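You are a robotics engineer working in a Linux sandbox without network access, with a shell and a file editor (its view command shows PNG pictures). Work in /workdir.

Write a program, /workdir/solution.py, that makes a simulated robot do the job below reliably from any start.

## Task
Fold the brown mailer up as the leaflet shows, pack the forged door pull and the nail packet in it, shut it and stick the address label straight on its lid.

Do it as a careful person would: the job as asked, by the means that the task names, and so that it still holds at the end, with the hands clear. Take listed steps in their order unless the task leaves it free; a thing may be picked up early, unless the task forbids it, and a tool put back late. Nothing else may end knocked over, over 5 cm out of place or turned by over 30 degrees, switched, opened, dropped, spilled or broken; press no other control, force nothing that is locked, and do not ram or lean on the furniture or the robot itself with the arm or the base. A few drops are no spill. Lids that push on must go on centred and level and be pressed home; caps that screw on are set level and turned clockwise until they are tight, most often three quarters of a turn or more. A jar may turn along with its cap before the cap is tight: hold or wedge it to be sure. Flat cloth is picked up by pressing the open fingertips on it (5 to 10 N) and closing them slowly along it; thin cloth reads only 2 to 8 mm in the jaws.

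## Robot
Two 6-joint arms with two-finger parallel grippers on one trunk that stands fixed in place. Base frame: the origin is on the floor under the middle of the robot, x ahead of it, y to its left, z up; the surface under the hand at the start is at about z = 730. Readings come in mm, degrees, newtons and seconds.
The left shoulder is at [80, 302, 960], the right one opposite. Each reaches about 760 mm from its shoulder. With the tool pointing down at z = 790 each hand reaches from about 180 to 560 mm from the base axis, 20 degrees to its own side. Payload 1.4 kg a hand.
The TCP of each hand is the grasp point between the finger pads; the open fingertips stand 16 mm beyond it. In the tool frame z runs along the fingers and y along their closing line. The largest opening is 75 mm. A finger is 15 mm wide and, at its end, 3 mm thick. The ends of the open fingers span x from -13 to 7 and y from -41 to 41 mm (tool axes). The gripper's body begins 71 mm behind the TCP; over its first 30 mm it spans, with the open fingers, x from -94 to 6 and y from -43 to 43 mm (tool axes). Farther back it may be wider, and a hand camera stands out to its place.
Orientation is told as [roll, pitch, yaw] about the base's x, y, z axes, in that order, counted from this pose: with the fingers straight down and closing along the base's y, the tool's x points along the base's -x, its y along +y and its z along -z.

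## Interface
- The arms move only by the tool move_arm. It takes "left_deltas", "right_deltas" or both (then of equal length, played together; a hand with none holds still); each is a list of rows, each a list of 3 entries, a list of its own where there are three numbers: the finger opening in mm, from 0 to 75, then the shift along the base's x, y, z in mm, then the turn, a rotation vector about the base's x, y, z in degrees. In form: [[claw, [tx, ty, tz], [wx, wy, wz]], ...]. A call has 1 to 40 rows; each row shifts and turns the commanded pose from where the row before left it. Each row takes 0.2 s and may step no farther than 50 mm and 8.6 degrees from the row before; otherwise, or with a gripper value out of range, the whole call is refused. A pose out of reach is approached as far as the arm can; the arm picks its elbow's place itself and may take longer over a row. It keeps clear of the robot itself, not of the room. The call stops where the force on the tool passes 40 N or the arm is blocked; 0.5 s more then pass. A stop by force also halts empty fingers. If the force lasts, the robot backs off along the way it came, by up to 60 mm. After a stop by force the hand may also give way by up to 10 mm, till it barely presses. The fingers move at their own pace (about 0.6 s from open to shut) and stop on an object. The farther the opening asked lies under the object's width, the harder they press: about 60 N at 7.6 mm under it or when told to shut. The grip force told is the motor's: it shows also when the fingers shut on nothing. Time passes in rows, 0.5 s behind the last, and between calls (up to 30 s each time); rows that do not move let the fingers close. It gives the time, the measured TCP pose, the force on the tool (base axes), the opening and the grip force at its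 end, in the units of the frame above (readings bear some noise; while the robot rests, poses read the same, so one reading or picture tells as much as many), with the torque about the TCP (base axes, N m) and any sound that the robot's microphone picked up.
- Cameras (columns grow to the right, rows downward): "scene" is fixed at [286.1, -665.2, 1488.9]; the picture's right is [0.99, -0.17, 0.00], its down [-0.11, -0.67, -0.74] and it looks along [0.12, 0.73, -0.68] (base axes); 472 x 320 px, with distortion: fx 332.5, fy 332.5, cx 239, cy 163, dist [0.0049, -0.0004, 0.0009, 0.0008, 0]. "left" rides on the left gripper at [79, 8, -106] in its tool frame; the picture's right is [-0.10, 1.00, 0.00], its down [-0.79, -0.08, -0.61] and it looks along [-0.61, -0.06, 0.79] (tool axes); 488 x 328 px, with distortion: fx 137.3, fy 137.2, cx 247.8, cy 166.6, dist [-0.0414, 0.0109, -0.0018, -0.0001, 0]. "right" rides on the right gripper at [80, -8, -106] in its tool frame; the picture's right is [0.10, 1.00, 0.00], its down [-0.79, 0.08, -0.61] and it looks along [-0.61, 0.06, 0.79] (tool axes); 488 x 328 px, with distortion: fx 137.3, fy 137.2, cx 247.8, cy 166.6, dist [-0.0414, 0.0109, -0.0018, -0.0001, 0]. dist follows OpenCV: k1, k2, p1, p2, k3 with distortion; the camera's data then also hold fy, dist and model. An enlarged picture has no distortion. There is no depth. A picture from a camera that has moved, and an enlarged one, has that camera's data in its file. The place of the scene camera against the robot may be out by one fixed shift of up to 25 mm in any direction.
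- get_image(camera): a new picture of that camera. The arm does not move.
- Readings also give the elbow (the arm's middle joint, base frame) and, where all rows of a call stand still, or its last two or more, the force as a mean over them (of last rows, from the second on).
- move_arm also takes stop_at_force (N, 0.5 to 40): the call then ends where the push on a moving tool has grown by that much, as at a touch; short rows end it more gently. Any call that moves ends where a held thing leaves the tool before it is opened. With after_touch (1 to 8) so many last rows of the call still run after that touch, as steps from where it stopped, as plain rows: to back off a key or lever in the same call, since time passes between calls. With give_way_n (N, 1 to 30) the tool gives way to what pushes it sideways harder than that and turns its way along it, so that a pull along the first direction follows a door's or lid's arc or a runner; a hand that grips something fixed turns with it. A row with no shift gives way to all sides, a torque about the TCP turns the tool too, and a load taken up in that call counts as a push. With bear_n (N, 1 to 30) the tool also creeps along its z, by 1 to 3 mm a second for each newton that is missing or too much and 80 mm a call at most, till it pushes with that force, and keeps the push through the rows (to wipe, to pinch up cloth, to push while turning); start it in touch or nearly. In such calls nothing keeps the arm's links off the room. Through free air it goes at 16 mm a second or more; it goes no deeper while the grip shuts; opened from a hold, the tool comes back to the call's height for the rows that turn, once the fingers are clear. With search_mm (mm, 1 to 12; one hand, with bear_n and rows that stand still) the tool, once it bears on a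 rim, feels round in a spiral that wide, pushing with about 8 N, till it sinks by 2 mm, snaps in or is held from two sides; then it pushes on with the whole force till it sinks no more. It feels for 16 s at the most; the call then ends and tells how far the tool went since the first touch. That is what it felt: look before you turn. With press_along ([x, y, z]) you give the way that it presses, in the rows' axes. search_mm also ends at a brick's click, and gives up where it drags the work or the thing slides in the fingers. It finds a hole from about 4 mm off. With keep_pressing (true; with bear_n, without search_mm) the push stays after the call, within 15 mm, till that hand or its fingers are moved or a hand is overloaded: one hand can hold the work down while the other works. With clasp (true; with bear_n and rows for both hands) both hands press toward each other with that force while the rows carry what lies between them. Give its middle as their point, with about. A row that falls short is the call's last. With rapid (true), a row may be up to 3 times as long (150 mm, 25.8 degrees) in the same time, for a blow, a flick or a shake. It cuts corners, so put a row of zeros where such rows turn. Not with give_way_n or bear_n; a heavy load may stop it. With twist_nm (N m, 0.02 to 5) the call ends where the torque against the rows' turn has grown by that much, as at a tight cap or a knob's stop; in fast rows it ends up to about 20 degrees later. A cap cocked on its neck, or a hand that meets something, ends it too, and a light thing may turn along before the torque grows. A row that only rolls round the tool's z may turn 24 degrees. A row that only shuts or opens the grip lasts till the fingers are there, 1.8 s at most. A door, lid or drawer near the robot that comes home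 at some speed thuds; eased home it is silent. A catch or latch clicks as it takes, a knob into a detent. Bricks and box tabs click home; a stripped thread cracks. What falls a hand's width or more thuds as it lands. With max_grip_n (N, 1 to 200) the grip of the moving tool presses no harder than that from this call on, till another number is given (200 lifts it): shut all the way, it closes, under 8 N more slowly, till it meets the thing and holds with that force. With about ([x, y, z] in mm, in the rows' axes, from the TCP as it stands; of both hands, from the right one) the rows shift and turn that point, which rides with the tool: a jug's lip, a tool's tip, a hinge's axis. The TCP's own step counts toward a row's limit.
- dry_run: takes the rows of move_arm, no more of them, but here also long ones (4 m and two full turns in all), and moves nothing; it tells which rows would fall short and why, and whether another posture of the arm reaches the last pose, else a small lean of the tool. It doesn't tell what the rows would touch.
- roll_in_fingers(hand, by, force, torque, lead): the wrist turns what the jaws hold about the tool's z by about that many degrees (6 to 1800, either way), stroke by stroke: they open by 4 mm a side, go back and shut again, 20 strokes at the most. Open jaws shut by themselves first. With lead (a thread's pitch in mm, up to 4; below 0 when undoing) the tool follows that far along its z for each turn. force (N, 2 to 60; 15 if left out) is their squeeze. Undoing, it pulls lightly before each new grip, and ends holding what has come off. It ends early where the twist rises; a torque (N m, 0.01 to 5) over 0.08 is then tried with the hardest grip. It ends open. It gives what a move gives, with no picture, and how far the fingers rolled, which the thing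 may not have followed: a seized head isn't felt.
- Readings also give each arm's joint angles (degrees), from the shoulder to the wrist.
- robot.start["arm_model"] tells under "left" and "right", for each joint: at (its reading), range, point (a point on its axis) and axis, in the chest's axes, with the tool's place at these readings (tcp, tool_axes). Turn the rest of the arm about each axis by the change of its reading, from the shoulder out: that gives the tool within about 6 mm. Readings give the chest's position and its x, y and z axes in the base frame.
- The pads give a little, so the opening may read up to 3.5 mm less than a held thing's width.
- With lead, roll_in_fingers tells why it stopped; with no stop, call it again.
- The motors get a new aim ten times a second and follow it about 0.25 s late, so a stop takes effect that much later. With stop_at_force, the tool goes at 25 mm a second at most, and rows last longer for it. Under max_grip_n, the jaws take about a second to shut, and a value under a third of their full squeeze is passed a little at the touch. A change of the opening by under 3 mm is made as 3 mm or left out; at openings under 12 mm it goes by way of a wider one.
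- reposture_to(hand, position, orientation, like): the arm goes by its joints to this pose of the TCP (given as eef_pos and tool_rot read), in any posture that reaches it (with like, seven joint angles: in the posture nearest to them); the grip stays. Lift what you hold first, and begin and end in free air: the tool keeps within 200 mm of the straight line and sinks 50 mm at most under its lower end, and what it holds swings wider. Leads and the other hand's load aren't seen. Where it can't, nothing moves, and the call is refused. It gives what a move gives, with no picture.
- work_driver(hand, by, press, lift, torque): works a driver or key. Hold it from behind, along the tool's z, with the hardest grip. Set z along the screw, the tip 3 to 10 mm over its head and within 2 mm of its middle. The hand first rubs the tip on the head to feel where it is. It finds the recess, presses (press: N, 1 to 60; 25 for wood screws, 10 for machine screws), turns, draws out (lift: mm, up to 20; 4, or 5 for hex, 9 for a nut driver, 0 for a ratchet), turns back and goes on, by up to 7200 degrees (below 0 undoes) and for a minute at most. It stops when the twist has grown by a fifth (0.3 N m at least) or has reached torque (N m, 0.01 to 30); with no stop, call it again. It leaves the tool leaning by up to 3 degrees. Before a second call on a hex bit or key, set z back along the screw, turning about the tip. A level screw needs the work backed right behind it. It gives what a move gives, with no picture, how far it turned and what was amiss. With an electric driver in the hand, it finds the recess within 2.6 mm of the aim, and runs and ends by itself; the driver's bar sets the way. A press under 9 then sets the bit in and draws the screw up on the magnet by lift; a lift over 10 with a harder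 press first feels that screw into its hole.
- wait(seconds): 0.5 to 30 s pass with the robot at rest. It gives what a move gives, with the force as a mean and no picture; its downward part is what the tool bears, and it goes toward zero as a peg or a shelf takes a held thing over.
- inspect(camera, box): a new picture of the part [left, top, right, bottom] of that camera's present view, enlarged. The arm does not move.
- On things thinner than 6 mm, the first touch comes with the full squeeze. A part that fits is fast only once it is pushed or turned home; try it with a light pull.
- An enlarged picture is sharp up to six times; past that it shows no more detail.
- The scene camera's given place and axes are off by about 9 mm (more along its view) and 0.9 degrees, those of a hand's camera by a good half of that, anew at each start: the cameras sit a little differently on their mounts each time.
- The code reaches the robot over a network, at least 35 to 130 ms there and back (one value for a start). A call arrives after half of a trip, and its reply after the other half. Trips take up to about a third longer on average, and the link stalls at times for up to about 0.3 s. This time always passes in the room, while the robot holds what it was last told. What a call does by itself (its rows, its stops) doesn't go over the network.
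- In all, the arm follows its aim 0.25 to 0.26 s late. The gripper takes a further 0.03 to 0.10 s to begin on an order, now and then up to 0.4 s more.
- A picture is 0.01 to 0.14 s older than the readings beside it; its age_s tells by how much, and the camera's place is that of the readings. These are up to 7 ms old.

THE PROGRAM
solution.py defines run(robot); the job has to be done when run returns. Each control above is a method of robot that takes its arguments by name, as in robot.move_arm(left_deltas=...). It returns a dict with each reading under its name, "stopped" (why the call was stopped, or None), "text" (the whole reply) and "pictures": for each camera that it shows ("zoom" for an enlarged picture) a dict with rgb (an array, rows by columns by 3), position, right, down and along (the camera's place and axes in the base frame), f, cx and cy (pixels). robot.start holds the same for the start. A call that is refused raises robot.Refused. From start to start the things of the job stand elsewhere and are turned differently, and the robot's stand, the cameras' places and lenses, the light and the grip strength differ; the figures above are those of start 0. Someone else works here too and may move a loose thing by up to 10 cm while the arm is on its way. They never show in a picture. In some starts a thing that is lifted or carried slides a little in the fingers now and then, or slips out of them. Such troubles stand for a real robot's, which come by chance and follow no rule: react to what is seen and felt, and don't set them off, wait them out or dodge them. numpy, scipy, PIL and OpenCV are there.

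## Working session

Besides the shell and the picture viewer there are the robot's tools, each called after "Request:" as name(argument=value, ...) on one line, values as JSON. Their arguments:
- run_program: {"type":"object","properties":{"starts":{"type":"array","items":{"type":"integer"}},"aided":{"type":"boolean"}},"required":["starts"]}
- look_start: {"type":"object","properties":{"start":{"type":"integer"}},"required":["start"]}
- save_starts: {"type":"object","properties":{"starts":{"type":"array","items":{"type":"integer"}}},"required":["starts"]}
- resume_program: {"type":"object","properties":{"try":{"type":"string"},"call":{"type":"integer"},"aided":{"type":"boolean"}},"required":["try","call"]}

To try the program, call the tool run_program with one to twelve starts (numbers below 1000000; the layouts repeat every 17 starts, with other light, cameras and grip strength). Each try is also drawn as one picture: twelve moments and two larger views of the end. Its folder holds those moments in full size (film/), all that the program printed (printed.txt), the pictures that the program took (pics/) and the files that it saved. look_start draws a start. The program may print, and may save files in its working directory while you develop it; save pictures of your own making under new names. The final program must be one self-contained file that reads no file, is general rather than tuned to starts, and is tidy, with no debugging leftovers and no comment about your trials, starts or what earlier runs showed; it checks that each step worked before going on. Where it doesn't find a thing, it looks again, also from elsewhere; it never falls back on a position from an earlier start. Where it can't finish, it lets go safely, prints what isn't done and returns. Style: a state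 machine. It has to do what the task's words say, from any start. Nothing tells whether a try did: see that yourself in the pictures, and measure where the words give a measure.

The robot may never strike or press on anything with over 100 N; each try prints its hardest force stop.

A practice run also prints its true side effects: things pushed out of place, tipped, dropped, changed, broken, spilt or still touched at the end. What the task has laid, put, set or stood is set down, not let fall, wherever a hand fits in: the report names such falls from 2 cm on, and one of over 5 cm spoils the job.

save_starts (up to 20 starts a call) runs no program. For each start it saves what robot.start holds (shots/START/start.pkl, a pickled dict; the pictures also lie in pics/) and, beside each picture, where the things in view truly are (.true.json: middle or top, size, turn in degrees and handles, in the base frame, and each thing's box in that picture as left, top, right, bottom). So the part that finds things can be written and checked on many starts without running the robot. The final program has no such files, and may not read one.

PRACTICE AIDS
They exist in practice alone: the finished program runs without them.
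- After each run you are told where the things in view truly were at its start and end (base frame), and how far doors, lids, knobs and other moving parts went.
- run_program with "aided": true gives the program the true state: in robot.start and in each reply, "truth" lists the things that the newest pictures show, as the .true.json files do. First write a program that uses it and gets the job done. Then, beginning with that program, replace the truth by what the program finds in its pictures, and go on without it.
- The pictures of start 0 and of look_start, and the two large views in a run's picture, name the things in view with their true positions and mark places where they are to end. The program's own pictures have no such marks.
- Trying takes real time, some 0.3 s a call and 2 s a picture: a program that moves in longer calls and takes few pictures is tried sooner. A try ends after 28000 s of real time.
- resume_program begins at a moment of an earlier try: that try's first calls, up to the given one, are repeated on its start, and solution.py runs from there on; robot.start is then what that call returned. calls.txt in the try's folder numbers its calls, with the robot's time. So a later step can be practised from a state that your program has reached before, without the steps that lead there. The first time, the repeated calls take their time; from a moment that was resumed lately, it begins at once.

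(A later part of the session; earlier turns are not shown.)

Request:
run_program(starts=[114,115,116,117,118,119,120,121,122,123,124,125])

```text
start 114: the program ran to its end; ended at 1881 s after 874 calls; force stops 0; side effects: none; picture: runs/105_start114/film.png
truly, at the start (base frame, mm): brown mailer middle [306.0, -54.0, 731.0], turned 27.0 degrees; forged door pull middle [383.0, 319.0, 744.0], turned 81.0 degrees; brown mailer inside top [304.0, -50.0, 733.0], turned 27.0 degrees; nail packet middle [246.0, 270.0, 739.0], turned -62.0 degrees; address label middle [302.0, -328.0, 805.0], turned -72.0 degrees; brown mailer front wall middle [342.0, -125.0, 731.0], turned to 0.0 degrees (shut 90.0, open 0.0); brown mailer left front ear middle [244.0, -172.0, 731.0], turned to -0.0 degrees (shut 90.0, open 0.0); brown mailer right lid wing middle [320.0, 131.0, 731.0], turned to 0.0 degrees (shut 90.0, open 0.0); brown mailer left outer wall middle [204.0, -105.0, 731.0], turned to -0.0 degrees (shut 90.0, open 0.0); brown mailer right front ear middle [438.0, -75.0, 731.0], turned to -0.0 degrees (shut 90.0, open 0.0); brown mailer back wall middle [270.0, 17.0, 731.0], turned to -0.0 degrees (shut 90.0, open 0.0); brown mailer right outer wall middle [408.0, -3.0, 731.0], turned to -0.0 degrees (shut 90.0, open 0.0); brown mailer left wall top middle [179.0, -118.0, 731.0], turned to -0.0 degrees (shut 90.0, open 0.0); brown mailer right back ear middle [368.0, 65.0, 731.0], turned to 0.0 degrees (shut 90.0, open 0.0); brown mailer left back ear middle [174.0, -33.0, 731.0], turned to 0.0 degrees (shut 90.0, open 0.0); label feeder middle [359.0, -309.0, 767.0], turned -72.0 degrees
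truly, at the end (base frame, mm): brown mailer middle [380.0, 43.0, 731.0], turned -90.0 degrees; forged door pull middle [358.0, 44.0, 747.0], turned -91.0 degrees; brown mailer inside top [384.0, 43.0, 733.0], turned -90.0 degrees; address label middle [379.0, 44.0, 782.0], turned 88.0 degrees; brown mailer lid middle [381.0, 43.0, 780.0], turned to 91.5 degrees (shut 90.0, open 0.0); brown mailer front wall middle [326.0, 43.0, 757.0], turned to 89.4 degrees (shut 90.0, open 0.0); brown mailer tuck flap middle [329.0, 43.0, 756.0], turned to 88.0 degrees (shut 90.0, open 0.0); brown mailer right wall top middle [380.0, -42.0, 783.0], turned to 82.0 degrees (shut 90.0, open 0.0); brown mailer left wall top middle [380.0, 128.0, 783.0], turned to 80.9 degrees (shut 90.0, open 0.0); brown mailer left lid wing middle [380.0, 118.0, 762.0], turned to 97.6 degrees (shut 90.0, open 0.0); brown mailer right inner wall middle [380.0, -38.0, 758.0], turned to 97.1 degrees (shut 90.0, open 0.0); brown mailer back wall middle [434.0, 43.0, 757.0], turned to 91.0 degrees (shut 90.0, open 0.0); brown mailer left inner wall middle [380.0, 125.0, 759.0], turned to 98.2 degrees (shut 90.0, open 0.0); brown mailer right outer wall middle [380.0, -45.0, 757.0], turned to 89.5 degrees (shut 90.0, open 0.0); brown mailer left outer wall middle [380.0, 132.0, 757.0], turned to 89.5 degrees (shut 90.0, open 0.0); label feeder middle [359.0, -309.0, 767.0], turned -72.0 degrees
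truly, parts that move: brown mailer front wall turns from 90 (shut) to 0 (open) degrees: 0 at the start, 0 to 159 on the way, 89.4 at the end; brown mailer left front ear turns from 90 (shut) to 0 (open) degrees: -0 at the start, -72.4 to 150.2 on the way, 89.5 at the end; brown mailer right lid wing turns from 90 (shut) to 0 (open) degrees: 0 at the start, -1.5 to 165.9 on the way, 96.3 at the end; brown mailer left outer wall turns from 90 (shut) to 0 (open) degrees: -0 at the start, -0 to 90.5 on the way, 89.5 at the end; brown mailer right front ear turns from 90 (shut) to 0 (open) degrees: -0 at the start, -72.4 to 144 on the way, 89.5 at the end; brown mailer back wall turns from 90 (shut) to 0 (open) degrees: -0 at the start, -2.6 to 156.2 on the way, 91 at the end; brown mailer right outer wall turns from 90 (shut) to 0 (open) degrees: -0 at the start, -0 to 90.5 on the way, 89.5 at the end; brown mailer left wall top turns from 90 (shut) to 0 (open) degrees: -0 at the start, -0 to 98.5 on the way, 80.9 at the end
curl_lid: the lid has not lifted

start 115: the program ran to its end; ended at 1558 s after 795 calls; force stops 0; side effects: none; picture: runs/105_start115/film.png
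truly, at the start (base frame, mm): brown mailer middle [439.0, 127.0, 731.0], turned 141.0 degrees; forged door pull middle [475.0, 286.0, 744.0], turned -7.0 degrees; brown mailer inside top [436.0, 124.0, 733.0], turned 141.0 degrees; nail packet middle [590.0, 365.0, 739.0], turned -127.0 degrees; address label middle [559.0, -179.0, 805.0], turned -87.0 degrees; brown mailer tuck flap middle [293.0, -54.0, 731.0], turned to -0.0 degrees (shut 90.0, open 0.0); brown mailer lid middle [340.0, 4.0, 731.0], turned to -0.0 degrees (shut 90.0, open 0.0); brown mailer right lid wing middle [265.0, 63.0, 731.0], turned to 0.0 degrees (shut 90.0, open 0.0); brown mailer left lid wing middle [414.0, -57.0, 731.0], turned to 0.0 degrees (shut 90.0, open 0.0); brown mailer back wall middle [389.0, 65.0, 731.0], turned to -0.0 degrees (shut 90.0, open 0.0); brown mailer right back ear middle [306.0, 134.0, 731.0], turned to 0.0 degrees (shut 90.0, open 0.0); brown mailer left back ear middle [474.0, -2.0, 731.0], turned to 0.0 degrees (shut 90.0, open 0.0); brown mailer right inner wall middle [306.0, 234.0, 731.0], turned to 0.0 degrees (shut 90.0, open 0.0); brown mailer right wall top middle [328.0, 216.0, 731.0], turned to 0.0 degrees (shut 90.0, open 0.0); brown mailer right outer wall middle [350.0, 198.0, 731.0], turned to -0.0 degrees (shut 90.0, open 0.0); brown mailer right front ear middle [404.0, 256.0, 731.0], turned to -0.0 degrees (shut 90.0, open 0.0)
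truly, at the end (base frame, mm): brown mailer middle [389.0, 56.0, 731.0], turned -94.0 degrees; forged door pull middle [366.0, 60.0, 747.0], turned -95.0 degrees; brown mailer inside top [393.0, 55.0, 733.0], turned -94.0 degrees; nail packet middle [406.0, 55.0, 742.0], turned 88.0 degrees; address label middle [387.0, 57.0, 782.0], turned -97.0 degrees; brown mailer lid middle [389.0, 55.0, 780.0], turned to 91.5 degrees (shut 90.0, open 0.0); brown mailer front wall middle [334.0, 59.0, 757.0], turned to 89.4 degrees (shut 90.0, open 0.0); brown mailer tuck flap middle [337.0, 59.0, 756.0], turned to 88.0 degrees (shut 90.0, open 0.0); brown mailer left wall top middle [395.0, 141.0, 783.0], turned to 80.7 degrees (shut 90.0, open 0.0); brown mailer right wall top middle [383.0, -29.0, 783.0], turned to 80.7 degrees (shut 90.0, open 0.0); brown mailer left lid wing middle [394.0, 131.0, 762.0], turned to 95.4 degrees (shut 90.0, open 0.0); brown mailer right lid wing middle [384.0, -19.0, 762.0], turned to 97.1 degrees (shut 90.0, open 0.0); brown mailer left inner wall middle [394.0, 137.0, 759.0], turned to 98.4 degrees (shut 90.0, open 0.0); brown mailer right inner wall middle [383.0, -26.0, 759.0], turned to 98.3 degrees (shut 90.0, open 0.0); brown mailer back wall middle [442.0, 52.0, 757.0], turned to 91.0 degrees (shut 90.0, open 0.0); brown mailer left outer wall middle [395.0, 144.0, 757.0], turned to 89.5 degrees (shut 90.0, open 0.0)
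truly, parts that move: brown mailer tuck flap turns from 90 (shut) to 0 (open) degrees: -0 at the start, -6.6 to 118.6 on the way, 88 at the end; brown mailer lid turns from 90 (shut) to 0 (open) degrees: -0 at the start, -28.9 to 91.5 on the way, 91.5 at the end; brown mailer right lid wing turns from 90 (shut) to 0 (open) degrees: 0 at the start, -0.1 to 166.8 on the way, 97.1 at the end; brown mailer left lid wing turns from 90 (shut) to 0 (open) degrees: 0 at the start, -2.5 to 169.9 on the way, 95.4 at the end; brown mailer back wall turns from 90 (shut) to 0 (open) degrees: -0 at the start, -0.3 to 159.8 on the way, 91 at the end; brown mailer right back ear turns from 90 (shut) to 0 (open) degrees: 0 at the start, -70.4 to 143 on the way, 89.5 at the end; brown mailer left back ear turns from 90 (shut) to 0 (open) degrees: 0 at the start, -70.4 to 139.4 on the way, 89.5 at the end; brown mailer right inner wall turns from 90 (shut) to 0 (open) degrees: 0 at the start, 0 to 110.1 on the way, 98.3 at the end
pack: the packet has been moved

start 116: the program ran to its end; ended at 1629 s after 802 calls; force stops 0; side effects: none; picture: runs/105_start116/film.png
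truly, at the start (base frame, mm): brown mailer middle [369.0, 156.0, 731.0], turned 27.0 degrees; forged door pull middle [553.0, 464.0, 744.0], turned -70.0 degrees; brown mailer inside top [367.0, 160.0, 733.0], turned 27.0 degrees; nail packet middle [312.0, 448.0, 739.0], turned -19.0 degrees; address label middle [395.0, -119.0, 805.0], turned -87.0 degrees; brown mailer left front ear middle [307.0, 37.0, 731.0], turned to -0.0 degrees (shut 90.0, open 0.0); brown mailer left wall top middle [241.0, 91.0, 731.0], turned to -0.0 degrees (shut 90.0, open 0.0); brown mailer left inner wall middle [216.0, 79.0, 731.0], turned to -0.0 degrees (shut 90.0, open 0.0); brown mailer left outer wall middle [267.0, 105.0, 731.0], turned to -0.0 degrees (shut 90.0, open 0.0); brown mailer front wall middle [405.0, 86.0, 731.0], turned to 0.0 degrees (shut 90.0, open 0.0); brown mailer lid middle [297.0, 297.0, 731.0], turned to -0.0 degrees (shut 90.0, open 0.0); brown mailer tuck flap middle [264.0, 363.0, 731.0], turned to -0.0 degrees (shut 90.0, open 0.0); label feeder middle [456.0, -115.0, 767.0], turned -87.0 degrees; brown mailer left back ear middle [237.0, 177.0, 731.0], turned to 0.0 degrees (shut 90.0, open 0.0); brown mailer right lid wing middle [382.0, 341.0, 731.0], turned to 0.0 degrees (shut 90.0, open 0.0); brown mailer back wall middle [332.0, 227.0, 731.0], turned to -0.0 degrees (shut 90.0, open 0.0)
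truly, at the end (base frame, mm): brown mailer middle [365.0, 68.0, 731.0], turned -96.0 degrees; brown mailer inside top [369.0, 68.0, 733.0], turned -96.0 degrees; address label middle [365.0, 66.0, 782.0], turned -95.0 degrees; brown mailer lid middle [365.0, 68.0, 780.0], turned to 91.5 degrees (shut 90.0, open 0.0); brown mailer front wall middle [311.0, 74.0, 757.0], turned to 89.4 degrees (shut 90.0, open 0.0); brown mailer tuck flap middle [314.0, 74.0, 756.0], turned to 88.0 degrees (shut 90.0, open 0.0); brown mailer right wall top middle [356.0, -17.0, 783.0], turned to 80.7 degrees (shut 90.0, open 0.0); brown mailer left wall top middle [374.0, 153.0, 782.0], turned to 91.8 degrees (shut 90.0, open 0.0); brown mailer right lid wing middle [357.0, -7.0, 762.0], turned to 95.0 degrees (shut 90.0, open 0.0); brown mailer right inner wall middle [356.0, -13.0, 759.0], turned to 98.4 degrees (shut 90.0, open 0.0); brown mailer left lid wing middle [373.0, 143.0, 762.0], turned to 96.0 degrees (shut 90.0, open 0.0); brown mailer right outer wall middle [355.0, -20.0, 757.0], turned to 89.5 degrees (shut 90.0, open 0.0); brown mailer back wall middle [418.0, 62.0, 757.0], turned to 91.0 degrees (shut 90.0, open 0.0); brown mailer left inner wall middle [374.0, 149.0, 757.0], turned to 87.4 degrees (shut 90.0, open 0.0); brown mailer left outer wall middle [374.0, 156.0, 757.0], turned to 89.4 degrees (shut 90.0, open 0.0); label feeder middle [456.0, -115.0, 767.0], turned -87.0 degrees
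truly, parts that move: brown mailer left front ear turns from 90 (shut) to 0 (open) degrees: -0 at the start, -71.4 to 152.7 on the way, 89.5 at the end; brown mailer left wall top turns from 90 (shut) to 0 (open) degrees: -0 at the start, -0 to 99.3 on the way, 91.8 at the end; brown mailer left inner wall turns from 90 (shut) to 0 (open) degrees: -0 at the start, -6.6 to 109.1 on the way, 87.4 at the end; brown mailer left outer wall turns from 90 (shut) to 0 (open) degrees: -0 at the start, -1.3 to 90.5 on the way, 89.4 at the end; brown mailer front wall turns from 90 (shut) to 0 (open) degrees: 0 at the start, 0 to 158.6 on the way, 89.4 at the end; brown mailer lid turns from 90 (shut) to 0 (open) degrees: -0 at the start, -31.1 to 91.5 on the way, 91.5 at the end; brown mailer tuck flap turns from 90 (shut) to 0 (open) degrees: -0 at the start, -5.8 to 115.3 on the way, 88 at the end; brown mailer left back ear turns from 90 (shut) to 0 (open) degrees: 0 at the start, -69.4 to 140.9 on the way, 89.5 at the end

start 117: the program ran to its end; ended at 2385 s after 1186 calls; force stops 0; side effects: none; picture: runs/105_start117/film.png
truly, at the start (base frame, mm): brown mailer middle [375.0, 75.0, 731.0], turned -153.0 degrees; forged door pull middle [609.0, 189.0, 744.0], turned -71.0 degrees; brown mailer inside top [377.0, 71.0, 733.0], turned -153.0 degrees; nail packet middle [448.0, 273.0, 739.0], turned -142.0 degrees; address label middle [373.0, -343.0, 805.0], turned -118.0 degrees; brown mailer front wall middle [339.0, 145.0, 731.0], turned to 0.0 degrees (shut 90.0, open 0.0); brown mailer left front ear middle [436.0, 194.0, 731.0], turned to -0.0 degrees (shut 90.0, open 0.0); brown mailer right front ear middle [243.0, 95.0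, 731.0], turned to -0.0 degrees (shut 90.0, open 0.0); brown mailer right back ear middle [314.0, -44.0, 731.0], turned to 0.0 degrees (shut 90.0, open 0.0); brown mailer right wall top middle [248.0, 10.0, 731.0], turned to -0.0 degrees (shut 90.0, open 0.0); brown mailer right inner wall middle [223.0, -3.0, 731.0], turned to -0.0 degrees (shut 90.0, open 0.0); brown mailer right outer wall middle [274.0, 23.0, 731.0], turned to -0.0 degrees (shut 90.0, open 0.0); brown mailer left outer wall middle [477.0, 127.0, 731.0], turned to -0.0 degrees (shut 90.0, open 0.0); brown mailer right lid wing middle [363.0, -110.0, 731.0], turned to 0.0 degrees (shut 90.0, open 0.0); brown mailer left wall top middle [502.0, 140.0, 731.0], turned to 0.0 degrees (shut 90.0, open 0.0); brown mailer left inner wall middle [527.0, 153.0, 731.0], turned to 0.0 degrees (shut 90.0, open 0.0)
truly, at the end (base frame, mm): brown mailer middle [378.0, 54.0, 731.0], turned -93.0 degrees; forged door pull middle [358.0, 53.0, 747.0], turned -94.0 degrees; brown mailer inside top [382.0, 54.0, 733.0], turned -93.0 degrees; address label middle [375.0, 54.0, 782.0], turned -93.0 degrees; brown mailer lid middle [379.0, 54.0, 780.0], turned to 91.5 degrees (shut 90.0, open 0.0); brown mailer front wall middle [324.0, 57.0, 757.0], turned to 89.4 degrees (shut 90.0, open 0.0); brown mailer tuck flap middle [327.0, 57.0, 756.0], turned to 88.0 degrees (shut 90.0, open 0.0); brown mailer left wall top middle [382.0, 140.0, 783.0], turned to 81.1 degrees (shut 90.0, open 0.0); brown mailer right wall top middle [374.0, -31.0, 783.0], turned to 81.0 degrees (shut 90.0, open 0.0); brown mailer left lid wing middle [382.0, 130.0, 762.0], turned to 94.2 degrees (shut 90.0, open 0.0); brown mailer right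 lid wing middle [374.0, -20.0, 762.0], turned to 96.1 degrees (shut 90.0, open 0.0); brown mailer left inner wall middle [382.0, 136.0, 759.0], turned to 98.0 degrees (shut 90.0, open 0.0); brown mailer right inner wall middle [374.0, -27.0, 759.0], turned to 98.1 degrees (shut 90.0, open 0.0); brown mailer back wall middle [431.0, 52.0, 757.0], turned to 91.0 degrees (shut 90.0, open 0.0); brown mailer left outer wall middle [382.0, 143.0, 757.0], turned to 89.5 degrees (shut 90.0, open 0.0); brown mailer right outer wall middle [374.0, -34.0, 757.0], turned to 89.5 degrees (shut 90.0, open 0.0)
truly, parts that move: brown mailer front wall turns from 90 (shut) to 0 (open) degrees: 0 at the start, 0 to 160.1 on the way, 89.4 at the end; brown mailer left front ear turns from 90 (shut) to 0 (open) degrees: -0 at the start, -76.4 to 150.7 on the way, 89.5 at the end; brown mailer right front ear turns from 90 (shut) to 0 (open) degrees: -0 at the start, -76.4 to 149.8 on the way, 89.5 at the end; brown mailer right back ear turns from 90 (shut) to 0 (open) degrees: 0 at the start, -69.6 to 140.1 on the way, 89.5 at the end; brown mailer right wall top turns from 90 (shut) to 0 (open) degrees: -0 at the start, -0.2 to 98.7 on the way, 81 at the end; brown mailer right inner wall turns from 90 (shut) to 0 (open) degrees: -0 at the start, -0 to 110 on the way, 98.1 at the end; brown mailer right outer wall turns from 90 (shut) to 0 (open) degrees: -0 at the start, -0.1 to 90.5 on the way, 89.5 at the end; brown mailer left outer wall turns from 90 (shut) to 0 (open) degrees: -0 at the start, -0.4 to 90.6 on the way, 89.5 at the end
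pack: stopped in row 37 (left hand): the held thing left the tool; the commanded pose is now the measured one
pack: the packet does not get to its place in the box
pack: the packet does not get to its place in the box
pack: the packet does not get to its place in the box
wing: a wing does not stay in
wing: a wing does not stay in
wing: a wing does not stay in

start 118: the program ran to its end; ended at 639 s after 298 calls; force stops 0; side effects: none; picture: runs/105_start118/film.png
truly, at the start (base frame, mm): brown mailer middle [261.0, 25.0, 731.0], turned -63.0 degrees; forged door pull middle [476.0, 294.0, 744.0], turned -105.0 degrees; brown mailer inside top [265.0, 27.0, 733.0], turned -63.0 degrees; nail packet middle [251.0, 351.0, 739.0], turned -64.0 degrees; address label middle [367.0, -215.0, 805.0], turned -92.0 degrees; brown mailer right outer wall middle [312.0, -77.0, 731.0], turned to -0.0 degrees (shut 90.0, open 0.0); brown mailer front wall middle [190.0, -10.0, 731.0], turned to 0.0 degrees (shut 90.0, open 0.0); brown mailer back wall middle [332.0, 61.0, 731.0], turned to -0.0 degrees (shut 90.0, open 0.0); brown mailer right front ear middle [240.0, -107.0, 731.0], turned to -0.0 degrees (shut 90.0, open 0.0); brown mailer right wall top middle [325.0, -102.0, 731.0], turned to 0.0 degrees (shut 90.0, open 0.0); brown mailer right back ear middle [380.0, -37.0, 731.0], turned to 0.0 degrees (shut 90.0, open 0.0); brown mailer right inner wall middle [338.0, -128.0, 731.0], turned to 0.0 degrees (shut 90.0, open 0.0); brown mailer left outer wall middle [210.0, 127.0, 731.0], turned to -0.0 degrees (shut 90.0, open 0.0); brown mailer left front ear middle [143.0, 87.0, 731.0], turned to -0.0 degrees (shut 90.0, open 0.0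); brown mailer left back ear middle [283.0, 157.0, 731.0], turned to 0.0 degrees (shut 90.0, open 0.0); brown mailer lid middle [402.0, 96.0, 731.0], turned to -0.0 degrees (shut 90.0, open 0.0)
truly, at the end (base frame, mm): brown mailer middle [367.0, 118.0, 731.0], turned -15.0 degrees; forged door pull middle [394.0, 523.0, 744.0], turned -179.0 degrees; brown mailer inside top [368.0, 122.0, 733.0], turned -15.0 degrees; nail packet middle [251.0, 351.0, 739.0], turned -64.0 degrees; address label middle [367.0, -215.0, 805.0], turned -92.0 degrees; brown mailer tuck flap middle [409.0, 273.0, 870.0], turned to 6.7 degrees (shut 90.0, open 0.0); brown mailer left lid wing middle [307.0, 262.0, 808.0], turned to 0.1 degrees (shut 90.0, open 0.0); brown mailer lid middle [399.0, 237.0, 807.0], turned to 18.8 degrees (shut 90.0, open 0.0); label feeder middle [427.0, -216.0, 767.0], turned -92.0 degrees; brown mailer left back ear middle [281.0, 217.0, 747.0], turned to 0.3 degrees (shut 90.0, open 0.0); brown mailer right lid wing middle [491.0, 212.0, 808.0], turned to 0.3 degrees (shut 90.0, open 0.0); brown mailer back wall middle [386.0, 190.0, 747.0], turned to 38.1 degrees (shut 90.0, open 0.0)
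truly, parts that move: brown mailer right outer wall turns from 90 (shut) to 0 (open) degrees: -0 at the start, -0 to 0.8 on the way, 0.1 at the end; brown mailer front wall turns from 90 (shut) to 0 (open) degrees: 0 at the start, 0 to 159 on the way, 95.1 at the end; brown mailer back wall turns from 90 (shut) to 0 (open) degrees: -0 at the start, -0.1 to 76.7 on the way, 38.1 at the end; brown mailer right front ear turns from 90 (shut) to 0 (open) degrees: -0 at the start, -72.7 to 0.2 on the way, -41.2 at the end; brown mailer right wall top turns from 90 (shut) to 0 (open) degrees: 0 at the start, -0.1 to 0 on the way, -0.1 at the end; brown mailer right back ear turns from 90 (shut) to 0 (open) degrees: 0 at the start, 0 to 0.2 on the way, 0.2 at the end; brown mailer right inner wall turns from 90 (shut) to 0 (open) degrees: 0 at the start, 0 to 0.1 on the way, 0.1 at the end; brown mailer left outer wall turns from 90 (shut) to 0 (open) degrees: -0 at the start, -0 to 0.8 on the way, 0.1 at the end
front_wall: the front wall does not stay upright
back_wall: a pose is out of the left hand's reach
back_wall: a pose is out of the left hand's reach
back_wall: a pose is out of the left hand's reach
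back_wall: a pose is out of the left hand's reach
back_wall: a pose is out of the left hand's reach
not done: folding the mailer up; packing the nail packet and the door pull; shutting the mailer; sticking the label on

start 119: the program ran to its end; ended at 1721 s after 812 calls; force stops 0; side effects: none; picture: runs/105_start119/film.png
truly, at the start (base frame, mm): brown mailer middle [461.0, 122.0, 731.0], turned -144.0 degrees; forged door pull middle [532.0, 425.0, 744.0], turned -133.0 degrees; brown mailer inside top [463.0, 119.0, 733.0], turned -144.0 degrees; nail packet middle [419.0, 307.0, 739.0], turned 31.0 degrees; address label middle [386.0, -305.0, 805.0], turned -126.0 degrees; brown mailer right inner wall middle [322.0, 22.0, 731.0], turned to 0.0 degrees (shut 90.0, open 0.0); brown mailer right wall top middle [345.0, 39.0, 731.0], turned to 0.0 degrees (shut 90.0, open 0.0); brown mailer right outer wall middle [369.0, 56.0, 731.0], turned to -0.0 degrees (shut 90.0, open 0.0); brown mailer right back ear middle [419.0, -4.0, 731.0], turned to 0.0 degrees (shut 90.0, open 0.0); brown mailer right front ear middle [327.0, 122.0, 731.0], turned to -0.0 degrees (shut 90.0, open 0.0); brown mailer front wall middle [415.0, 187.0, 731.0], turned to 0.0 degrees (shut 90.0, open 0.0); brown mailer right lid wing middle [477.0, -62.0, 731.0], turned to 0.0 degrees (shut 90.0, open 0.0); brown mailer back wall middle [508.0, 58.0, 731.0], turned to -0.0 degrees (shut 90.0, open 0.0); brown mailer left front ear middle [503.0, 249.0, 731.0], turned to -0.0 degrees (shut 90.0, open 0.0); brown mailer lid middle [553.0, -5.0, 731.0], turned to -0.0 degrees (shut 90.0, open 0.0); brown mailer left outer wall middle [553.0, 189.0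, 731.0], turned to -0.0 degrees (shut 90.0, open 0.0)
truly, at the end (base frame, mm): brown mailer middle [391.0, 53.0, 731.0], turned -96.0 degrees; forged door pull middle [371.0, 55.0, 747.0], turned 84.0 degrees; brown mailer inside top [395.0, 53.0, 733.0], turned -96.0 degrees; address label middle [386.0, 53.0, 782.0], turned -97.0 degrees; brown mailer lid middle [391.0, 53.0, 780.0], turned to 91.5 degrees (shut 90.0, open 0.0); brown mailer front wall middle [337.0, 59.0, 757.0], turned to 89.4 degrees (shut 90.0, open 0.0); brown mailer tuck flap middle [340.0, 58.0, 756.0], turned to 88.0 degrees (shut 90.0, open 0.0); brown mailer left wall top middle [400.0, 138.0, 783.0], turned to 80.8 degrees (shut 90.0, open 0.0); brown mailer right wall top middle [381.0, -32.0, 783.0], turned to 86.6 degrees (shut 90.0, open 0.0); brown mailer left lid wing middle [399.0, 127.0, 762.0], turned to 96.5 degrees (shut 90.0, open 0.0); brown mailer right lid wing middle [383.0, -22.0, 762.0], turned to 95.3 degrees (shut 90.0, open 0.0); brown mailer left inner wall middle [399.0, 134.0, 759.0], turned to 98.3 degrees (shut 90.0, open 0.0); brown mailer right inner wall middle [382.0, -28.0, 758.0], turned to 92.6 degrees (shut 90.0, open 0.0); brown mailer back wall middle [444.0, 47.0, 757.0], turned to 91.0 degrees (shut 90.0, open 0.0); brown mailer left outer wall middle [400.0, 141.0, 757.0], turned to 89.5 degrees (shut 90.0, open 0.0); brown mailer right outer wall middle [381.0, -35.0, 757.0], turned to 89.4 degrees (shut 90.0, open 0.0)
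truly, parts that move: brown mailer right inner wall turns from 90 (shut) to 0 (open) degrees: 0 at the start, 0 to 109 on the way, 92.6 at the end; brown mailer right wall top turns from 90 (shut) to 0 (open) degrees: 0 at the start, -0.1 to 99.5 on the way, 86.6 at the end; brown mailer right outer wall turns from 90 (shut) to 0 (open) degrees: -0 at the start, -0 to 90.5 on the way, 89.4 at the end; brown mailer right back ear turns from 90 (shut) to 0 (open) degrees: 0 at the start, -40.2 to 139.7 on the way, 89.5 at the end; brown mailer right front ear turns from 90 (shut) to 0 (open) degrees: -0 at the start, -71.6 to 145.4 on the way, 89.5 at the end; brown mailer front wall turns from 90 (shut) to 0 (open) degrees: 0 at the start, 0 to 158.6 on the way, 89.4 at the end; brown mailer right lid wing turns from 90 (shut) to 0 (open) degrees: 0 at the start, -1.5 to 164 on the way, 95.3 at the end; brown mailer back wall turns from 90 (shut) to 0 (open) degrees: -0 at the start, -0.2 to 151.1 on the way, 91 at the end

start 120: the program ran to its end; ended at 1728 s after 802 calls; force stops 0; side effects: none; picture: runs/105_start120/film.png
truly, at the start (base frame, mm): brown mailer middle [318.0, 23.0, 731.0], turned -88.0 degrees; forged door pull middle [439.0, 331.0, 744.0], turned 76.0 degrees; brown mailer inside top [322.0, 23.0, 733.0], turned -88.0 degrees; nail packet middle [279.0, 331.0, 739.0], turned -167.0 degrees; address label middle [395.0, -313.0, 805.0], turned -60.0 degrees; brown mailer right outer wall middle [321.0, -91.0, 731.0], turned to -0.0 degrees (shut 90.0, open 0.0); brown mailer right wall top middle [322.0, -119.0, 731.0], turned to 0.0 degrees (shut 90.0, open 0.0); brown mailer right inner wall middle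 [323.0, -148.0, 731.0], turned to 0.0 degrees (shut 90.0, open 0.0); brown mailer right back ear middle [399.0, -82.0, 731.0], turned to 0.0 degrees (shut 90.0, open 0.0); brown mailer right front ear middle [243.0, -88.0, 731.0], turned to -0.0 degrees (shut 90.0, open 0.0); brown mailer back wall middle [397.0, 26.0, 731.0], turned to -0.0 degrees (shut 90.0, open 0.0); brown mailer front wall middle [238.0, 21.0, 731.0], turned to 0.0 degrees (shut 90.0, open 0.0); brown mailer right lid wing middle [479.0, -67.0, 731.0], turned to 0.0 degrees (shut 90.0, open 0.0); brown mailer left inner wall middle [312.0, 194.0, 731.0], turned to 0.0 degrees (shut 90.0, open 0.0); brown mailer lid middle [475.0, 29.0, 731.0], turned to -0.0 degrees (shut 90.0, open 0.0); brown mailer left wall top middle [313.0, 166.0, 731.0], turned to 0.0 degrees (shut 90.0, open 0.0)
truly, at the end (base frame, mm): brown mailer middle [366.0, 46.0, 731.0], turned -89.0 degrees; forged door pull middle [345.0, 48.0, 747.0], turned -89.0 degrees; brown mailer inside top [370.0, 47.0, 733.0], turned -89.0 degrees; nail packet middle [383.0, 46.0, 742.0], turned 91.0 degrees; address label middle [369.0, 46.0, 782.0], turned -90.0 degrees; brown mailer lid middle [367.0, 46.0, 780.0], turned to 91.5 degrees (shut 90.0, open 0.0); brown mailer front wall middle [312.0, 46.0, 757.0], turned to 89.4 degrees (shut 90.0, open 0.0); brown mailer tuck flap middle [315.0, 46.0, 756.0], turned to 88.0 degrees (shut 90.0, open 0.0); brown mailer right wall top middle [367.0, -39.0, 783.0], turned to 81.0 degrees (shut 90.0, open 0.0); brown mailer left wall top middle [365.0, 132.0, 783.0], turned to 80.0 degrees (shut 90.0, open 0.0); brown mailer right lid wing middle [367.0, -28.0, 762.0], turned to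 97.1 degrees (shut 90.0, open 0.0); brown mailer left lid wing middle [365.0, 122.0, 762.0], turned to 94.6 degrees (shut 90.0, open 0.0); brown mailer right inner wall middle [367.0, -35.0, 759.0], turned to 98.1 degrees (shut 90.0, open 0.0); brown mailer left inner wall middle [365.0, 128.0, 759.0], turned to 99.1 degrees (shut 90.0, open 0.0); brown mailer back wall middle [420.0, 47.0, 757.0], turned to 91.0 degrees (shut 90.0, open 0.0); brown mailer right outer wall middle [367.0, -42.0, 757.0], turned to 89.5 degrees (shut 90.0, open 0.0)
truly, parts that move: brown mailer right outer wall turns from 90 (shut) to 0 (open) degrees: -0 at the start, -0.1 to 90.6 on the way, 89.5 at the end; brown mailer right wall top turns from 90 (shut) to 0 (open) degrees: 0 at the start, -0.1 to 99.5 on the way, 81 at the end; brown mailer right inner wall turns from 90 (shut) to 0 (open) degrees: 0 at the start, 0 to 108.8 on the way, 98.1 at the end; brown mailer right back ear turns from 90 (shut) to 0 (open) degrees: 0 at the start, -63.8 to 139.9 on the way, 89.5 at the end; brown mailer right front ear turns from 90 (shut) to 0 (open) degrees: -0 at the start, -71.7 to 146.2 on the way, 89.5 at the end; brown mailer back wall turns from 90 (shut) to 0 (open) degrees: -0 at the start, -0.2 to 157.8 on the way, 91 at the end; brown mailer front wall turns from 90 (shut) to 0 (open) degrees: 0 at the start, 0 to 158.7 on the way, 89.4 at the end; brown mailer right lid wing turns from 90 (shut) to 0 (open) degrees: 0 at the start, -0.6 to 166.3 on the way, 97.1 at the end

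start 121: the program ran to its end; ended at 1772 s after 830 calls; force stops 0; side effects: none; picture: runs/105_start121/film.png
truly, at the start (base frame, mm): brown mailer middle [252.0, -9.0, 731.0], turned -93.0 degrees; forged door pull middle [330.0, 336.0, 744.0], turned -174.0 degrees; brown mailer inside top [256.0, -10.0, 733.0], turned -93.0 degrees; nail packet middle [375.0, 252.0, 739.0], turned 37.0 degrees; address label middle [425.0, -362.0, 805.0], turned -61.0 degrees; brown mailer left inner wall middle [260.0, 161.0, 731.0], turned to 0.0 degrees (shut 90.0, open 0.0); brown mailer left wall top middle [259.0, 133.0, 731.0], turned to 0.0 degrees (shut 90.0, open 0.0); brown mailer left back ear middle [335.0, 95.0, 731.0], turned to 0.0 degrees (shut 90.0, open 0.0); brown mailer right back ear middle [324.0, -122.0, 731.0], turned to 0.0 degrees (shut 90.0, open 0.0); brown mailer left outer wall middle [257.0, 104.0, 731.0], turned to -0.0 degrees (shut 90.0, open 0.0); brown mailer right outer wall middle [246.0, -123.0, 731.0], turned to -0.0 degrees (shut 90.0, open 0.0); brown mailer right wall top middle [245.0, -152.0, 731.0], turned to 0.0 degrees (shut 90.0, open 0.0); brown mailer right inner wall middle [243.0, -180.0, 731.0], turned to 0.0 degrees (shut 90.0, open 0.0); brown mailer right lid wing middle [405.0, -113.0, 731.0], turned to 0.0 degrees (shut 90.0, open 0.0); brown mailer left lid wing middle [415.0, 78.0, 731.0], turned to 0.0 degrees (shut 90.0, open 0.0); brown mailer back wall middle [331.0, -13.0, 731.0], turned to -0.0 degrees (shut 90.0, open 0.0)
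truly, at the end (base frame, mm): brown mailer middle [384.0, 44.0, 731.0], turned -93.0 degrees; forged door pull middle [362.0, 48.0, 747.0], turned 87.0 degrees; brown mailer inside top [388.0, 43.0, 733.0], turned -93.0 degrees; address label middle [385.0, 42.0, 782.0], turned -92.0 degrees; brown mailer lid middle [385.0, 44.0, 780.0], turned to 91.5 degrees (shut 90.0, open 0.0); brown mailer front wall middle [330.0, 46.0, 757.0], turned to 89.4 degrees (shut 90.0, open 0.0); brown mailer tuck flap middle [333.0, 46.0, 756.0], turned to 88.0 degrees (shut 90.0, open 0.0); brown mailer right wall top middle [380.0, -42.0, 783.0], turned to 81.6 degrees (shut 90.0, open 0.0); brown mailer left wall top middle [389.0, 129.0, 782.0], turned to 90.8 degrees (shut 90.0, open 0.0); brown mailer right lid wing middle [381.0, -32.0, 762.0], turned to 93.2 degrees (shut 90.0, open 0.0); brown mailer left lid wing middle [388.0, 119.0, 762.0], turned to 94.7 degrees (shut 90.0, open 0.0); brown mailer right inner wall middle [380.0, -38.0, 758.0], turned to 97.5 degrees (shut 90.0, open 0.0); brown mailer back wall middle [438.0, 41.0, 757.0], turned to 91.0 degrees (shut 90.0, open 0.0); brown mailer left inner wall middle [388.0, 125.0, 757.0], turned to 88.4 degrees (shut 90.0, open 0.0); brown mailer right outer wall middle [380.0, -45.0, 757.0], turned to 89.5 degrees (shut 90.0, open 0.0); brown mailer left outer wall middle [389.0, 132.0, 757.0], turned to 89.4 degrees (shut 90.0, open 0.0)
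truly, parts that move: brown mailer left inner wall turns from 90 (shut) to 0 (open) degrees: 0 at the start, 0 to 110.8 on the way, 88.4 at the end; brown mailer left wall top turns from 90 (shut) to 0 (open) degrees: 0 at the start, 0 to 99.1 on the way, 90.8 at the end; brown mailer left back ear turns from 90 (shut) to 0 (open) degrees: 0 at the start, -47.4 to 141.4 on the way, 89.5 at the end; brown mailer right back ear turns from 90 (shut) to 0 (open) degrees: 0 at the start, -47.4 to 142.4 on the way, 89.5 at the end; brown mailer left outer wall turns from 90 (shut) to 0 (open) degrees: -0 at the start, -0 to 90.5 on the way, 89.4 at the end; brown mailer right outer wall turns from 90 (shut) to 0 (open) degrees: -0 at the start, -0 to 90.5 on the way, 89.5 at the end; brown mailer right wall top turns from 90 (shut) to 0 (open) degrees: 0 at the start, -0.1 to 98.9 on the way, 81.6 at the end; brown mailer right inner wall turns from 90 (shut) to 0 (open) degrees: 0 at the start, 0 to 111 on the way, 97.5 at the end

start 122: the program ran to its end; ended at 1896 s after 885 calls; force stops 0; side effects: none; picture: runs/105_start122/film.png
truly, at the start (base frame, mm): brown mailer middle [288.0, 43.0, 731.0], turned -64.0 degrees; forged door pull middle [370.0, 337.0, 744.0], turned -66.0 degrees; brown mailer inside top [291.0, 45.0, 733.0], turned -64.0 degrees; nail packet middle [246.0, 305.0, 739.0], turned -113.0 degrees; address label middle [319.0, -396.0, 805.0], turned -69.0 degrees; brown mailer left lid wing middle [389.0, 198.0, 731.0], turned to 0.0 degrees (shut 90.0, open 0.0); brown mailer right wall top middle [350.0, -85.0, 731.0], turned to 0.0 degrees (shut 90.0, open 0.0); brown mailer left back ear middle [311.0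, 175.0, 731.0], turned to 0.0 degrees (shut 90.0, open 0.0); brown mailer right outer wall middle [338.0, -59.0, 731.0], turned to -0.0 degrees (shut 90.0, open 0.0); brown mailer right inner wall middle [362.0, -111.0, 731.0], turned to 0.0 degrees (shut 90.0, open 0.0); brown mailer right front ear middle [265.0, -88.0, 731.0], turned to -0.0 degrees (shut 90.0, open 0.0); brown mailer right back ear middle [405.0, -20.0, 731.0], turned to 0.0 degrees (shut 90.0, open 0.0); brown mailer lid middle [429.0, 112.0, 731.0], turned to -0.0 degrees (shut 90.0, open 0.0); brown mailer left inner wall middle [213.0, 197.0, 731.0], turned to 0.0 degrees (shut 90.0, open 0.0); brown mailer left wall top middle [225.0, 172.0, 731.0], turned to 0.0 degrees (shut 90.0, open 0.0); brown mailer left outer wall middle [238.0, 146.0, 731.0], turned to -0.0 degrees (shut 90.0, open 0.0)
truly, at the end (base frame, mm): brown mailer middle [376.0, 51.0, 731.0], turned -88.0 degrees; forged door pull middle [353.0, 49.0, 747.0], turned 94.0 degrees; brown mailer inside top [380.0, 51.0, 733.0], turned -88.0 degrees; address label middle [375.0, 52.0, 782.0], turned 89.0 degrees; brown mailer lid middle [377.0, 51.0, 780.0], turned to 91.5 degrees (shut 90.0, open 0.0); brown mailer front wall middle [322.0, 48.0, 757.0], turned to 89.4 degrees (shut 90.0, open 0.0); brown mailer tuck flap middle [325.0, 48.0, 756.0], turned to 88.0 degrees (shut 90.0, open 0.0); brown mailer right wall top middle [380.0, -34.0, 783.0], turned to 80.9 degrees (shut 90.0, open 0.0); brown mailer left wall top middle [373.0, 136.0, 783.0], turned to 80.4 degrees (shut 90.0, open 0.0); brown mailer left lid wing middle [373.0, 126.0, 762.0], turned to 94.1 degrees (shut 90.0, open 0.0); brown mailer right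 inner wall middle [380.0, -31.0, 759.0], turned to 98.2 degrees (shut 90.0, open 0.0); brown mailer left inner wall middle [373.0, 132.0, 759.0], turned to 98.7 degrees (shut 90.0, open 0.0); brown mailer back wall middle [430.0, 53.0, 757.0], turned to 91.0 degrees (shut 90.0, open 0.0); brown mailer right outer wall middle [380.0, -38.0, 757.0], turned to 89.5 degrees (shut 90.0, open 0.0); brown mailer left outer wall middle [372.0, 139.0, 757.0], turned to 89.5 degrees (shut 90.0, open 0.0); label feeder middle [376.0, -374.0, 767.0], turned -69.0 degrees
truly, parts that move: brown mailer left lid wing turns from 90 (shut) to 0 (open) degrees: 0 at the start, 0 to 169.2 on the way, 94.1 at the end; brown mailer right wall top turns from 90 (shut) to 0 (open) degrees: 0 at the start, 0 to 99.4 on the way, 80.9 at the end; brown mailer left back ear turns from 90 (shut) to 0 (open) degrees: 0 at the start, -34.4 to 138.3 on the way, 89.5 at the end; brown mailer right outer wall turns from 90 (shut) to 0 (open) degrees: -0 at the start, -0.1 to 90.5 on the way, 89.5 at the end; brown mailer right inner wall turns from 90 (shut) to 0 (open) degrees: 0 at the start, 0 to 109.6 on the way, 98.2 at the end; brown mailer right front ear turns from 90 (shut) to 0 (open) degrees: -0 at the start, -71.9 to 150.4 on the way, 89.5 at the end; brown mailer right back ear turns from 90 (shut) to 0 (open) degrees: 0 at the start, -34.4 to 141 on the way, 89.5 at the end; brown mailer lid turns from 90 (shut) to 0 (open) degrees: -0 at the start, -25.5 to 91.5 on the way, 91.5 at the end
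curl_lid: the lid has not lifted
pack: the pull is not in the jaws

start 123: the program ran to its end; ended at 1611 s after 790 calls; force stops 0; side effects: none; picture: runs/105_start123/film.png
truly, at the start (base frame, mm): brown mailer middle [369.0, 26.0, 731.0], turned 23.0 degrees; forged door pull middle [490.0, 333.0, 744.0], turned 137.0 degrees; brown mailer inside top [367.0, 29.0, 733.0], turned 23.0 degrees; nail packet middle [337.0, 338.0, 739.0], turned -90.0 degrees; address label middle [462.0, -334.0, 805.0], turned -55.0 degrees; brown mailer left outer wall middle [264.0, -19.0, 731.0], turned to -0.0 degrees (shut 90.0, open 0.0); brown mailer left wall top middle [238.0, -31.0, 731.0], turned to 0.0 degrees (shut 90.0, open 0.0); brown mailer left front ear middle [300.0, -89.0, 731.0], turned to -0.0 degrees (shut 90.0, open 0.0); brown mailer left inner wall middle [212.0, -42.0, 731.0], turned to 0.0 degrees (shut 90.0, open 0.0); brown mailer left back ear middle [239.0, 55.0, 731.0], turned to 0.0 degrees (shut 90.0, open 0.0); brown mailer front wall middle [400.0, -47.0, 731.0], turned to 0.0 degrees (shut 90.0, open 0.0); brown mailer back wall middle [338.0, 99.0, 731.0], turned to -0.0 degrees (shut 90.0, open 0.0); brown mailer left lid wing middle [219.0, 134.0, 731.0], turned to 0.0 degrees (shut 90.0, open 0.0); brown mailer lid middle [307.0, 170.0, 731.0], turned to -0.0 degrees (shut 90.0, open 0.0); brown mailer right front ear middle [499.0, -4.0, 731.0], turned to -0.0 degrees (shut 90.0, open 0.0); brown mailer right outer wall middle [474.0, 70.0, 731.0], turned to -0.0 degrees (shut 90.0, open 0.0)
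truly, at the end (base frame, mm): brown mailer middle [364.0, 48.0, 731.0], turned -87.0 degrees; forged door pull middle [339.0, 49.0, 747.0], turned 93.0 degrees; brown mailer inside top [368.0, 49.0, 733.0], turned -87.0 degrees; address label middle [369.0, 49.0, 782.0], turned -87.0 degrees; brown mailer lid middle [365.0, 48.0, 780.0], turned to 91.5 degrees (shut 90.0, open 0.0); brown mailer front wall middle [310.0, 46.0, 757.0], turned to 89.4 degrees (shut 90.0, open 0.0); brown mailer tuck flap middle [313.0, 45.0, 756.0], turned to 88.0 degrees (shut 90.0, open 0.0); brown mailer left wall top middle [360.0, 134.0, 783.0], turned to 80.6 degrees (shut 90.0, open 0.0); brown mailer right wall top middle [369.0, -37.0, 783.0], turned to 89.3 degrees (shut 90.0, open 0.0); brown mailer left lid wing middle [360.0, 124.0, 762.0], turned to 93.1 degrees (shut 90.0, open 0.0); brown mailer right lid wing middle [369.0, -28.0, 762.0], turned to 92.0 degrees (shut 90.0, open 0.0); brown mailer left inner wall middle [360.0, 130.0, 759.0], turned to 98.5 degrees (shut 90.0, open 0.0); brown mailer back wall middle [418.0, 51.0, 757.0], turned to 91.0 degrees (shut 90.0, open 0.0); brown mailer right inner wall middle [369.0, -33.0, 758.0], turned to 89.9 degrees (shut 90.0, open 0.0); brown mailer left outer wall middle [359.0, 137.0, 757.0], turned to 89.5 degrees (shut 90.0, open 0.0); brown mailer right outer wall middle [369.0, -40.0, 757.0], turned to 89.4 degrees (shut 90.0, open 0.0)
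truly, parts that move: brown mailer left outer wall turns from 90 (shut) to 0 (open) degrees: -0 at the start, -0 to 90.5 on the way, 89.5 at the end; brown mailer left wall top turns from 90 (shut) to 0 (open) degrees: 0 at the start, 0 to 98.6 on the way, 80.6 at the end; brown mailer left front ear turns from 90 (shut) to 0 (open) degrees: -0 at the start, -64.9 to 151.1 on the way, 89.5 at the end; brown mailer left inner wall turns from 90 (shut) to 0 (open) degrees: 0 at the start, 0 to 110.4 on the way, 98.5 at the end; brown mailer left back ear turns from 90 (shut) to 0 (open) degrees: 0 at the start, -43.3 to 138.5 on the way, 89.5 at the end; brown mailer front wall turns from 90 (shut) to 0 (open) degrees: 0 at the start, 0 to 156.6 on the way, 89.4 at the end; brown mailer back wall turns from 90 (shut) to 0 (open) degrees: -0 at the start, -0.2 to 151.9 on the way, 91 at the end; brown mailer left lid wing turns from 90 (shut) to 0 (open) degrees: 0 at the start, -0.3 to 163.2 on the way, 93.1 at the end

start 124: the program ran to its end; ended at 1586 s after 790 calls; force stops 0; side effects: none; picture: runs/105_start124/film.png
truly, at the start (base frame, mm): brown mailer middle [426.0, 94.0, 731.0], turned -66.0 degrees; forged door pull middle [587.0, 400.0, 744.0], turned -101.0 degrees; brown mailer inside top [430.0, 96.0, 733.0], turned -66.0 degrees; nail packet middle [478.0, 374.0, 739.0], turned 28.0 degrees; address label middle [506.0, -196.0, 805.0], turned -92.0 degrees; brown mailer left inner wall middle [358.0, 251.0, 731.0], turned to 0.0 degrees (shut 90.0, open 0.0); brown mailer front wall middle [354.0, 63.0, 731.0], turned to 0.0 degrees (shut 90.0, open 0.0); brown mailer left wall top middle [369.0, 225.0, 731.0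], turned to 0.0 degrees (shut 90.0, open 0.0); brown mailer right front ear middle [398.0, -36.0, 731.0], turned to -0.0 degrees (shut 90.0, open 0.0); brown mailer left outer wall middle [381.0, 199.0, 731.0], turned to -0.0 degrees (shut 90.0, open 0.0); brown mailer left back ear middle [455.0, 225.0, 731.0], turned to 0.0 degrees (shut 90.0, open 0.0); brown mailer left front ear middle [311.0, 163.0, 731.0], turned to -0.0 degrees (shut 90.0, open 0.0); brown mailer right outer wall middle [472.0, -10.0, 731.0], turned to -0.0 degrees (shut 90.0, open 0.0); brown mailer right wall top middle [483.0, -37.0, 731.0], turned to 0.0 degrees (shut 90.0, open 0.0); brown mailer left lid wing middle [534.0, 245.0, 731.0], turned to 0.0 degrees (shut 90.0, open 0.0); brown mailer right inner wall middle [495.0, -63.0, 731.0], turned to 0.0 degrees (shut 90.0, open 0.0)
truly, at the end (base frame, mm): brown mailer middle [389.0, 57.0, 731.0], turned -97.0 degrees; forged door pull middle [366.0, 61.0, 747.0], turned -97.0 degrees; brown mailer inside top [393.0, 57.0, 733.0], turned -97.0 degrees; address label middle [389.0, 55.0, 782.0], turned -96.0 degrees; brown mailer lid middle [390.0, 57.0, 780.0], turned to 91.5 degrees (shut 90.0, open 0.0); brown mailer front wall middle [335.0, 64.0, 757.0], turned to 89.4 degrees (shut 90.0, open 0.0); brown mailer tuck flap middle [338.0, 63.0, 756.0], turned to 88.0 degrees (shut 90.0, open 0.0); brown mailer right wall top middle [379.0, -27.0, 783.0], turned to 81.1 degrees (shut 90.0, open 0.0); brown mailer left wall top middle [399.0, 142.0, 783.0], turned to 81.2 degrees (shut 90.0, open 0.0); brown mailer right lid wing middle [380.0, -18.0, 762.0], turned to 92.4 degrees (shut 90.0, open 0.0); brown mailer left lid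 wing middle [398.0, 132.0, 762.0], turned to 94.8 degrees (shut 90.0, open 0.0); brown mailer right inner wall middle [379.0, -23.0, 759.0], turned to 98.0 degrees (shut 90.0, open 0.0); brown mailer left inner wall middle [399.0, 138.0, 759.0], turned to 97.9 degrees (shut 90.0, open 0.0); brown mailer back wall middle [442.0, 51.0, 757.0], turned to 91.0 degrees (shut 90.0, open 0.0); brown mailer right outer wall middle [378.0, -30.0, 757.0], turned to 89.5 degrees (shut 90.0, open 0.0); brown mailer left outer wall middle [400.0, 145.0, 757.0], turned to 89.5 degrees (shut 90.0, open 0.0)
truly, parts that move: brown mailer left inner wall turns from 90 (shut) to 0 (open) degrees: 0 at the start, 0 to 108.7 on the way, 97.9 at the end; brown mailer front wall turns from 90 (shut) to 0 (open) degrees: 0 at the start, -0.1 to 158.6 on the way, 89.4 at the end; brown mailer left wall top turns from 90 (shut) to 0 (open) degrees: 0 at the start, 0 to 98.9 on the way, 81.2 at the end; brown mailer right front ear turns from 90 (shut) to 0 (open) degrees: -0 at the start, -71.3 to 146.8 on the way, 89.5 at the end; brown mailer left outer wall turns from 90 (shut) to 0 (open) degrees: -0 at the start, -0 to 90.5 on the way, 89.5 at the end; brown mailer left back ear turns from 90 (shut) to 0 (open) degrees: 0 at the start, -43.1 to 140.1 on the way, 89.5 at the end; brown mailer left front ear turns from 90 (shut) to 0 (open) degrees: -0 at the start, -71.3 to 152.7 on the way, 89.5 at the end; brown mailer right outer wall turns from 90 (shut) to 0 (open) degrees: -0 at the start, -0 to 90.5 on the way, 89.5 at the end

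start 125: the program ran to its end; ended at 1628 s after 831 calls; force stops 0; side effects: none; picture: runs/105_start125/film.png
truly, at the start (base frame, mm): brown mailer middle [431.0, -50.0, 731.0], turned -57.0 degrees; forged door pull middle [513.0, 173.0, 744.0], turned 11.0 degrees; brown mailer inside top [435.0, -48.0, 733.0], turned -57.0 degrees; nail packet middle [330.0, 217.0, 739.0], turned -38.0 degrees; address label middle [514.0, -289.0, 805.0], turned -121.0 degrees; brown mailer front wall middle [365.0, -94.0, 731.0], turned to 0.0 degrees (shut 90.0, open 0.0); brown mailer left front ear middle [306.0, -2.0, 731.0], turned to -0.0 degrees (shut 90.0, open 0.0); brown mailer right front ear middle [425.0, -184.0, 731.0], turned to -0.0 degrees (shut 90.0, open 0.0); brown mailer left inner wall middle [337.0, 93.0, 731.0], turned to 0.0 degrees (shut 90.0, open 0.0); brown mailer left outer wall middle [369.0, 45.0, 731.0], turned to -0.0 degrees (shut 90.0, open 0.0); brown mailer left wall top middle [353.0, 69.0, 731.0], turned to 0.0 degrees (shut 90.0, open 0.0); brown mailer right outer wall middle [494.0, -145.0, 731.0], turned to -0.0 degrees (shut 90.0, open 0.0); brown mailer right wall top middle [510.0, -170.0, 731.0], turned to 0.0 degrees (shut 90.0, open 0.0); brown mailer left back ear middle [437.0, 83.0, 731.0], turned to 0.0 degrees (shut 90.0, open 0.0); brown mailer back wall middle [498.0, -6.0, 731.0], turned to -0.0 degrees (shut 90.0, open 0.0); brown mailer right inner wall middle [525.0, -193.0, 731.0], turned to 0.0 degrees (shut 90.0, open 0.0)
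truly, at the end (base frame, mm): brown mailer middle [367.0, 41.0, 731.0], turned -90.0 degrees; forged door pull middle [347.0, 41.0, 747.0], turned -91.0 degrees; brown mailer inside top [371.0, 41.0, 733.0], turned -90.0 degrees; nail packet middle [385.0, 43.0, 742.0], turned -90.0 degrees; address label middle [369.0, 39.0, 782.0], turned -91.0 degrees; brown mailer lid middle [368.0, 41.0, 780.0], turned to 91.5 degrees (shut 90.0, open 0.0); brown mailer front wall middle [313.0, 41.0, 757.0], turned to 89.4 degrees (shut 90.0, open 0.0); brown mailer tuck flap middle [316.0, 41.0, 756.0], turned to 88.0 degrees (shut 90.0, open 0.0); brown mailer right wall top middle [367.0, -44.0, 783.0], turned to 80.9 degrees (shut 90.0, open 0.0); brown mailer left wall top middle [368.0, 126.0, 783.0], turned to 80.8 degrees (shut 90.0, open 0.0); brown mailer right lid wing middle [367.0, -34.0, 762.0], turned to 97.0 degrees (shut 90.0, open 0.0); brown mailer left lid wing middle [368.0, 116.0, 762.0], turned to 95.3 degrees (shut 90.0, open 0.0); brown mailer right inner wall middle [367.0, -40.0, 759.0], turned to 98.2 degrees (shut 90.0, open 0.0); brown mailer back wall middle [421.0, 41.0, 757.0], turned to 91.0 degrees (shut 90.0, open 0.0); brown mailer left inner wall middle [368.0, 123.0, 759.0], turned to 98.3 degrees (shut 90.0, open 0.0); brown mailer right outer wall middle [367.0, -47.0, 757.0], turned to 89.5 degrees (shut 90.0, open 0.0)
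truly, parts that move: brown mailer front wall turns from 90 (shut) to 0 (open) degrees: 0 at the start, -0.1 to 160.3 on the way, 89.4 at the end; brown mailer left front ear turns from 90 (shut) to 0 (open) degrees: -0 at the start, -76.9 to 146.2 on the way, 89.5 at the end; brown mailer right front ear turns from 90 (shut) to 0 (open) degrees: -0 at the start, -76.9 to 150.6 on the way, 89.5 at the end; brown mailer left inner wall turns from 90 (shut) to 0 (open) degrees: 0 at the start, 0 to 111.8 on the way, 98.3 at the end; brown mailer left outer wall turns from 90 (shut) to 0 (open) degrees: -0 at the start, -0 to 90.5 on the way, 89.5 at the end; brown mailer left wall top turns from 90 (shut) to 0 (open) degrees: 0 at the start, -0.2 to 99.4 on the way, 80.8 at the end; brown mailer right outer wall turns from 90 (shut) to 0 (open) degrees: -0 at the start, -0.4 to 90.5 on the way, 89.5 at the end; brown mailer right wall top turns from 90 (shut) to 0 (open) degrees: 0 at the start, 0 to 99.5 on the way, 80.9 at the end
```

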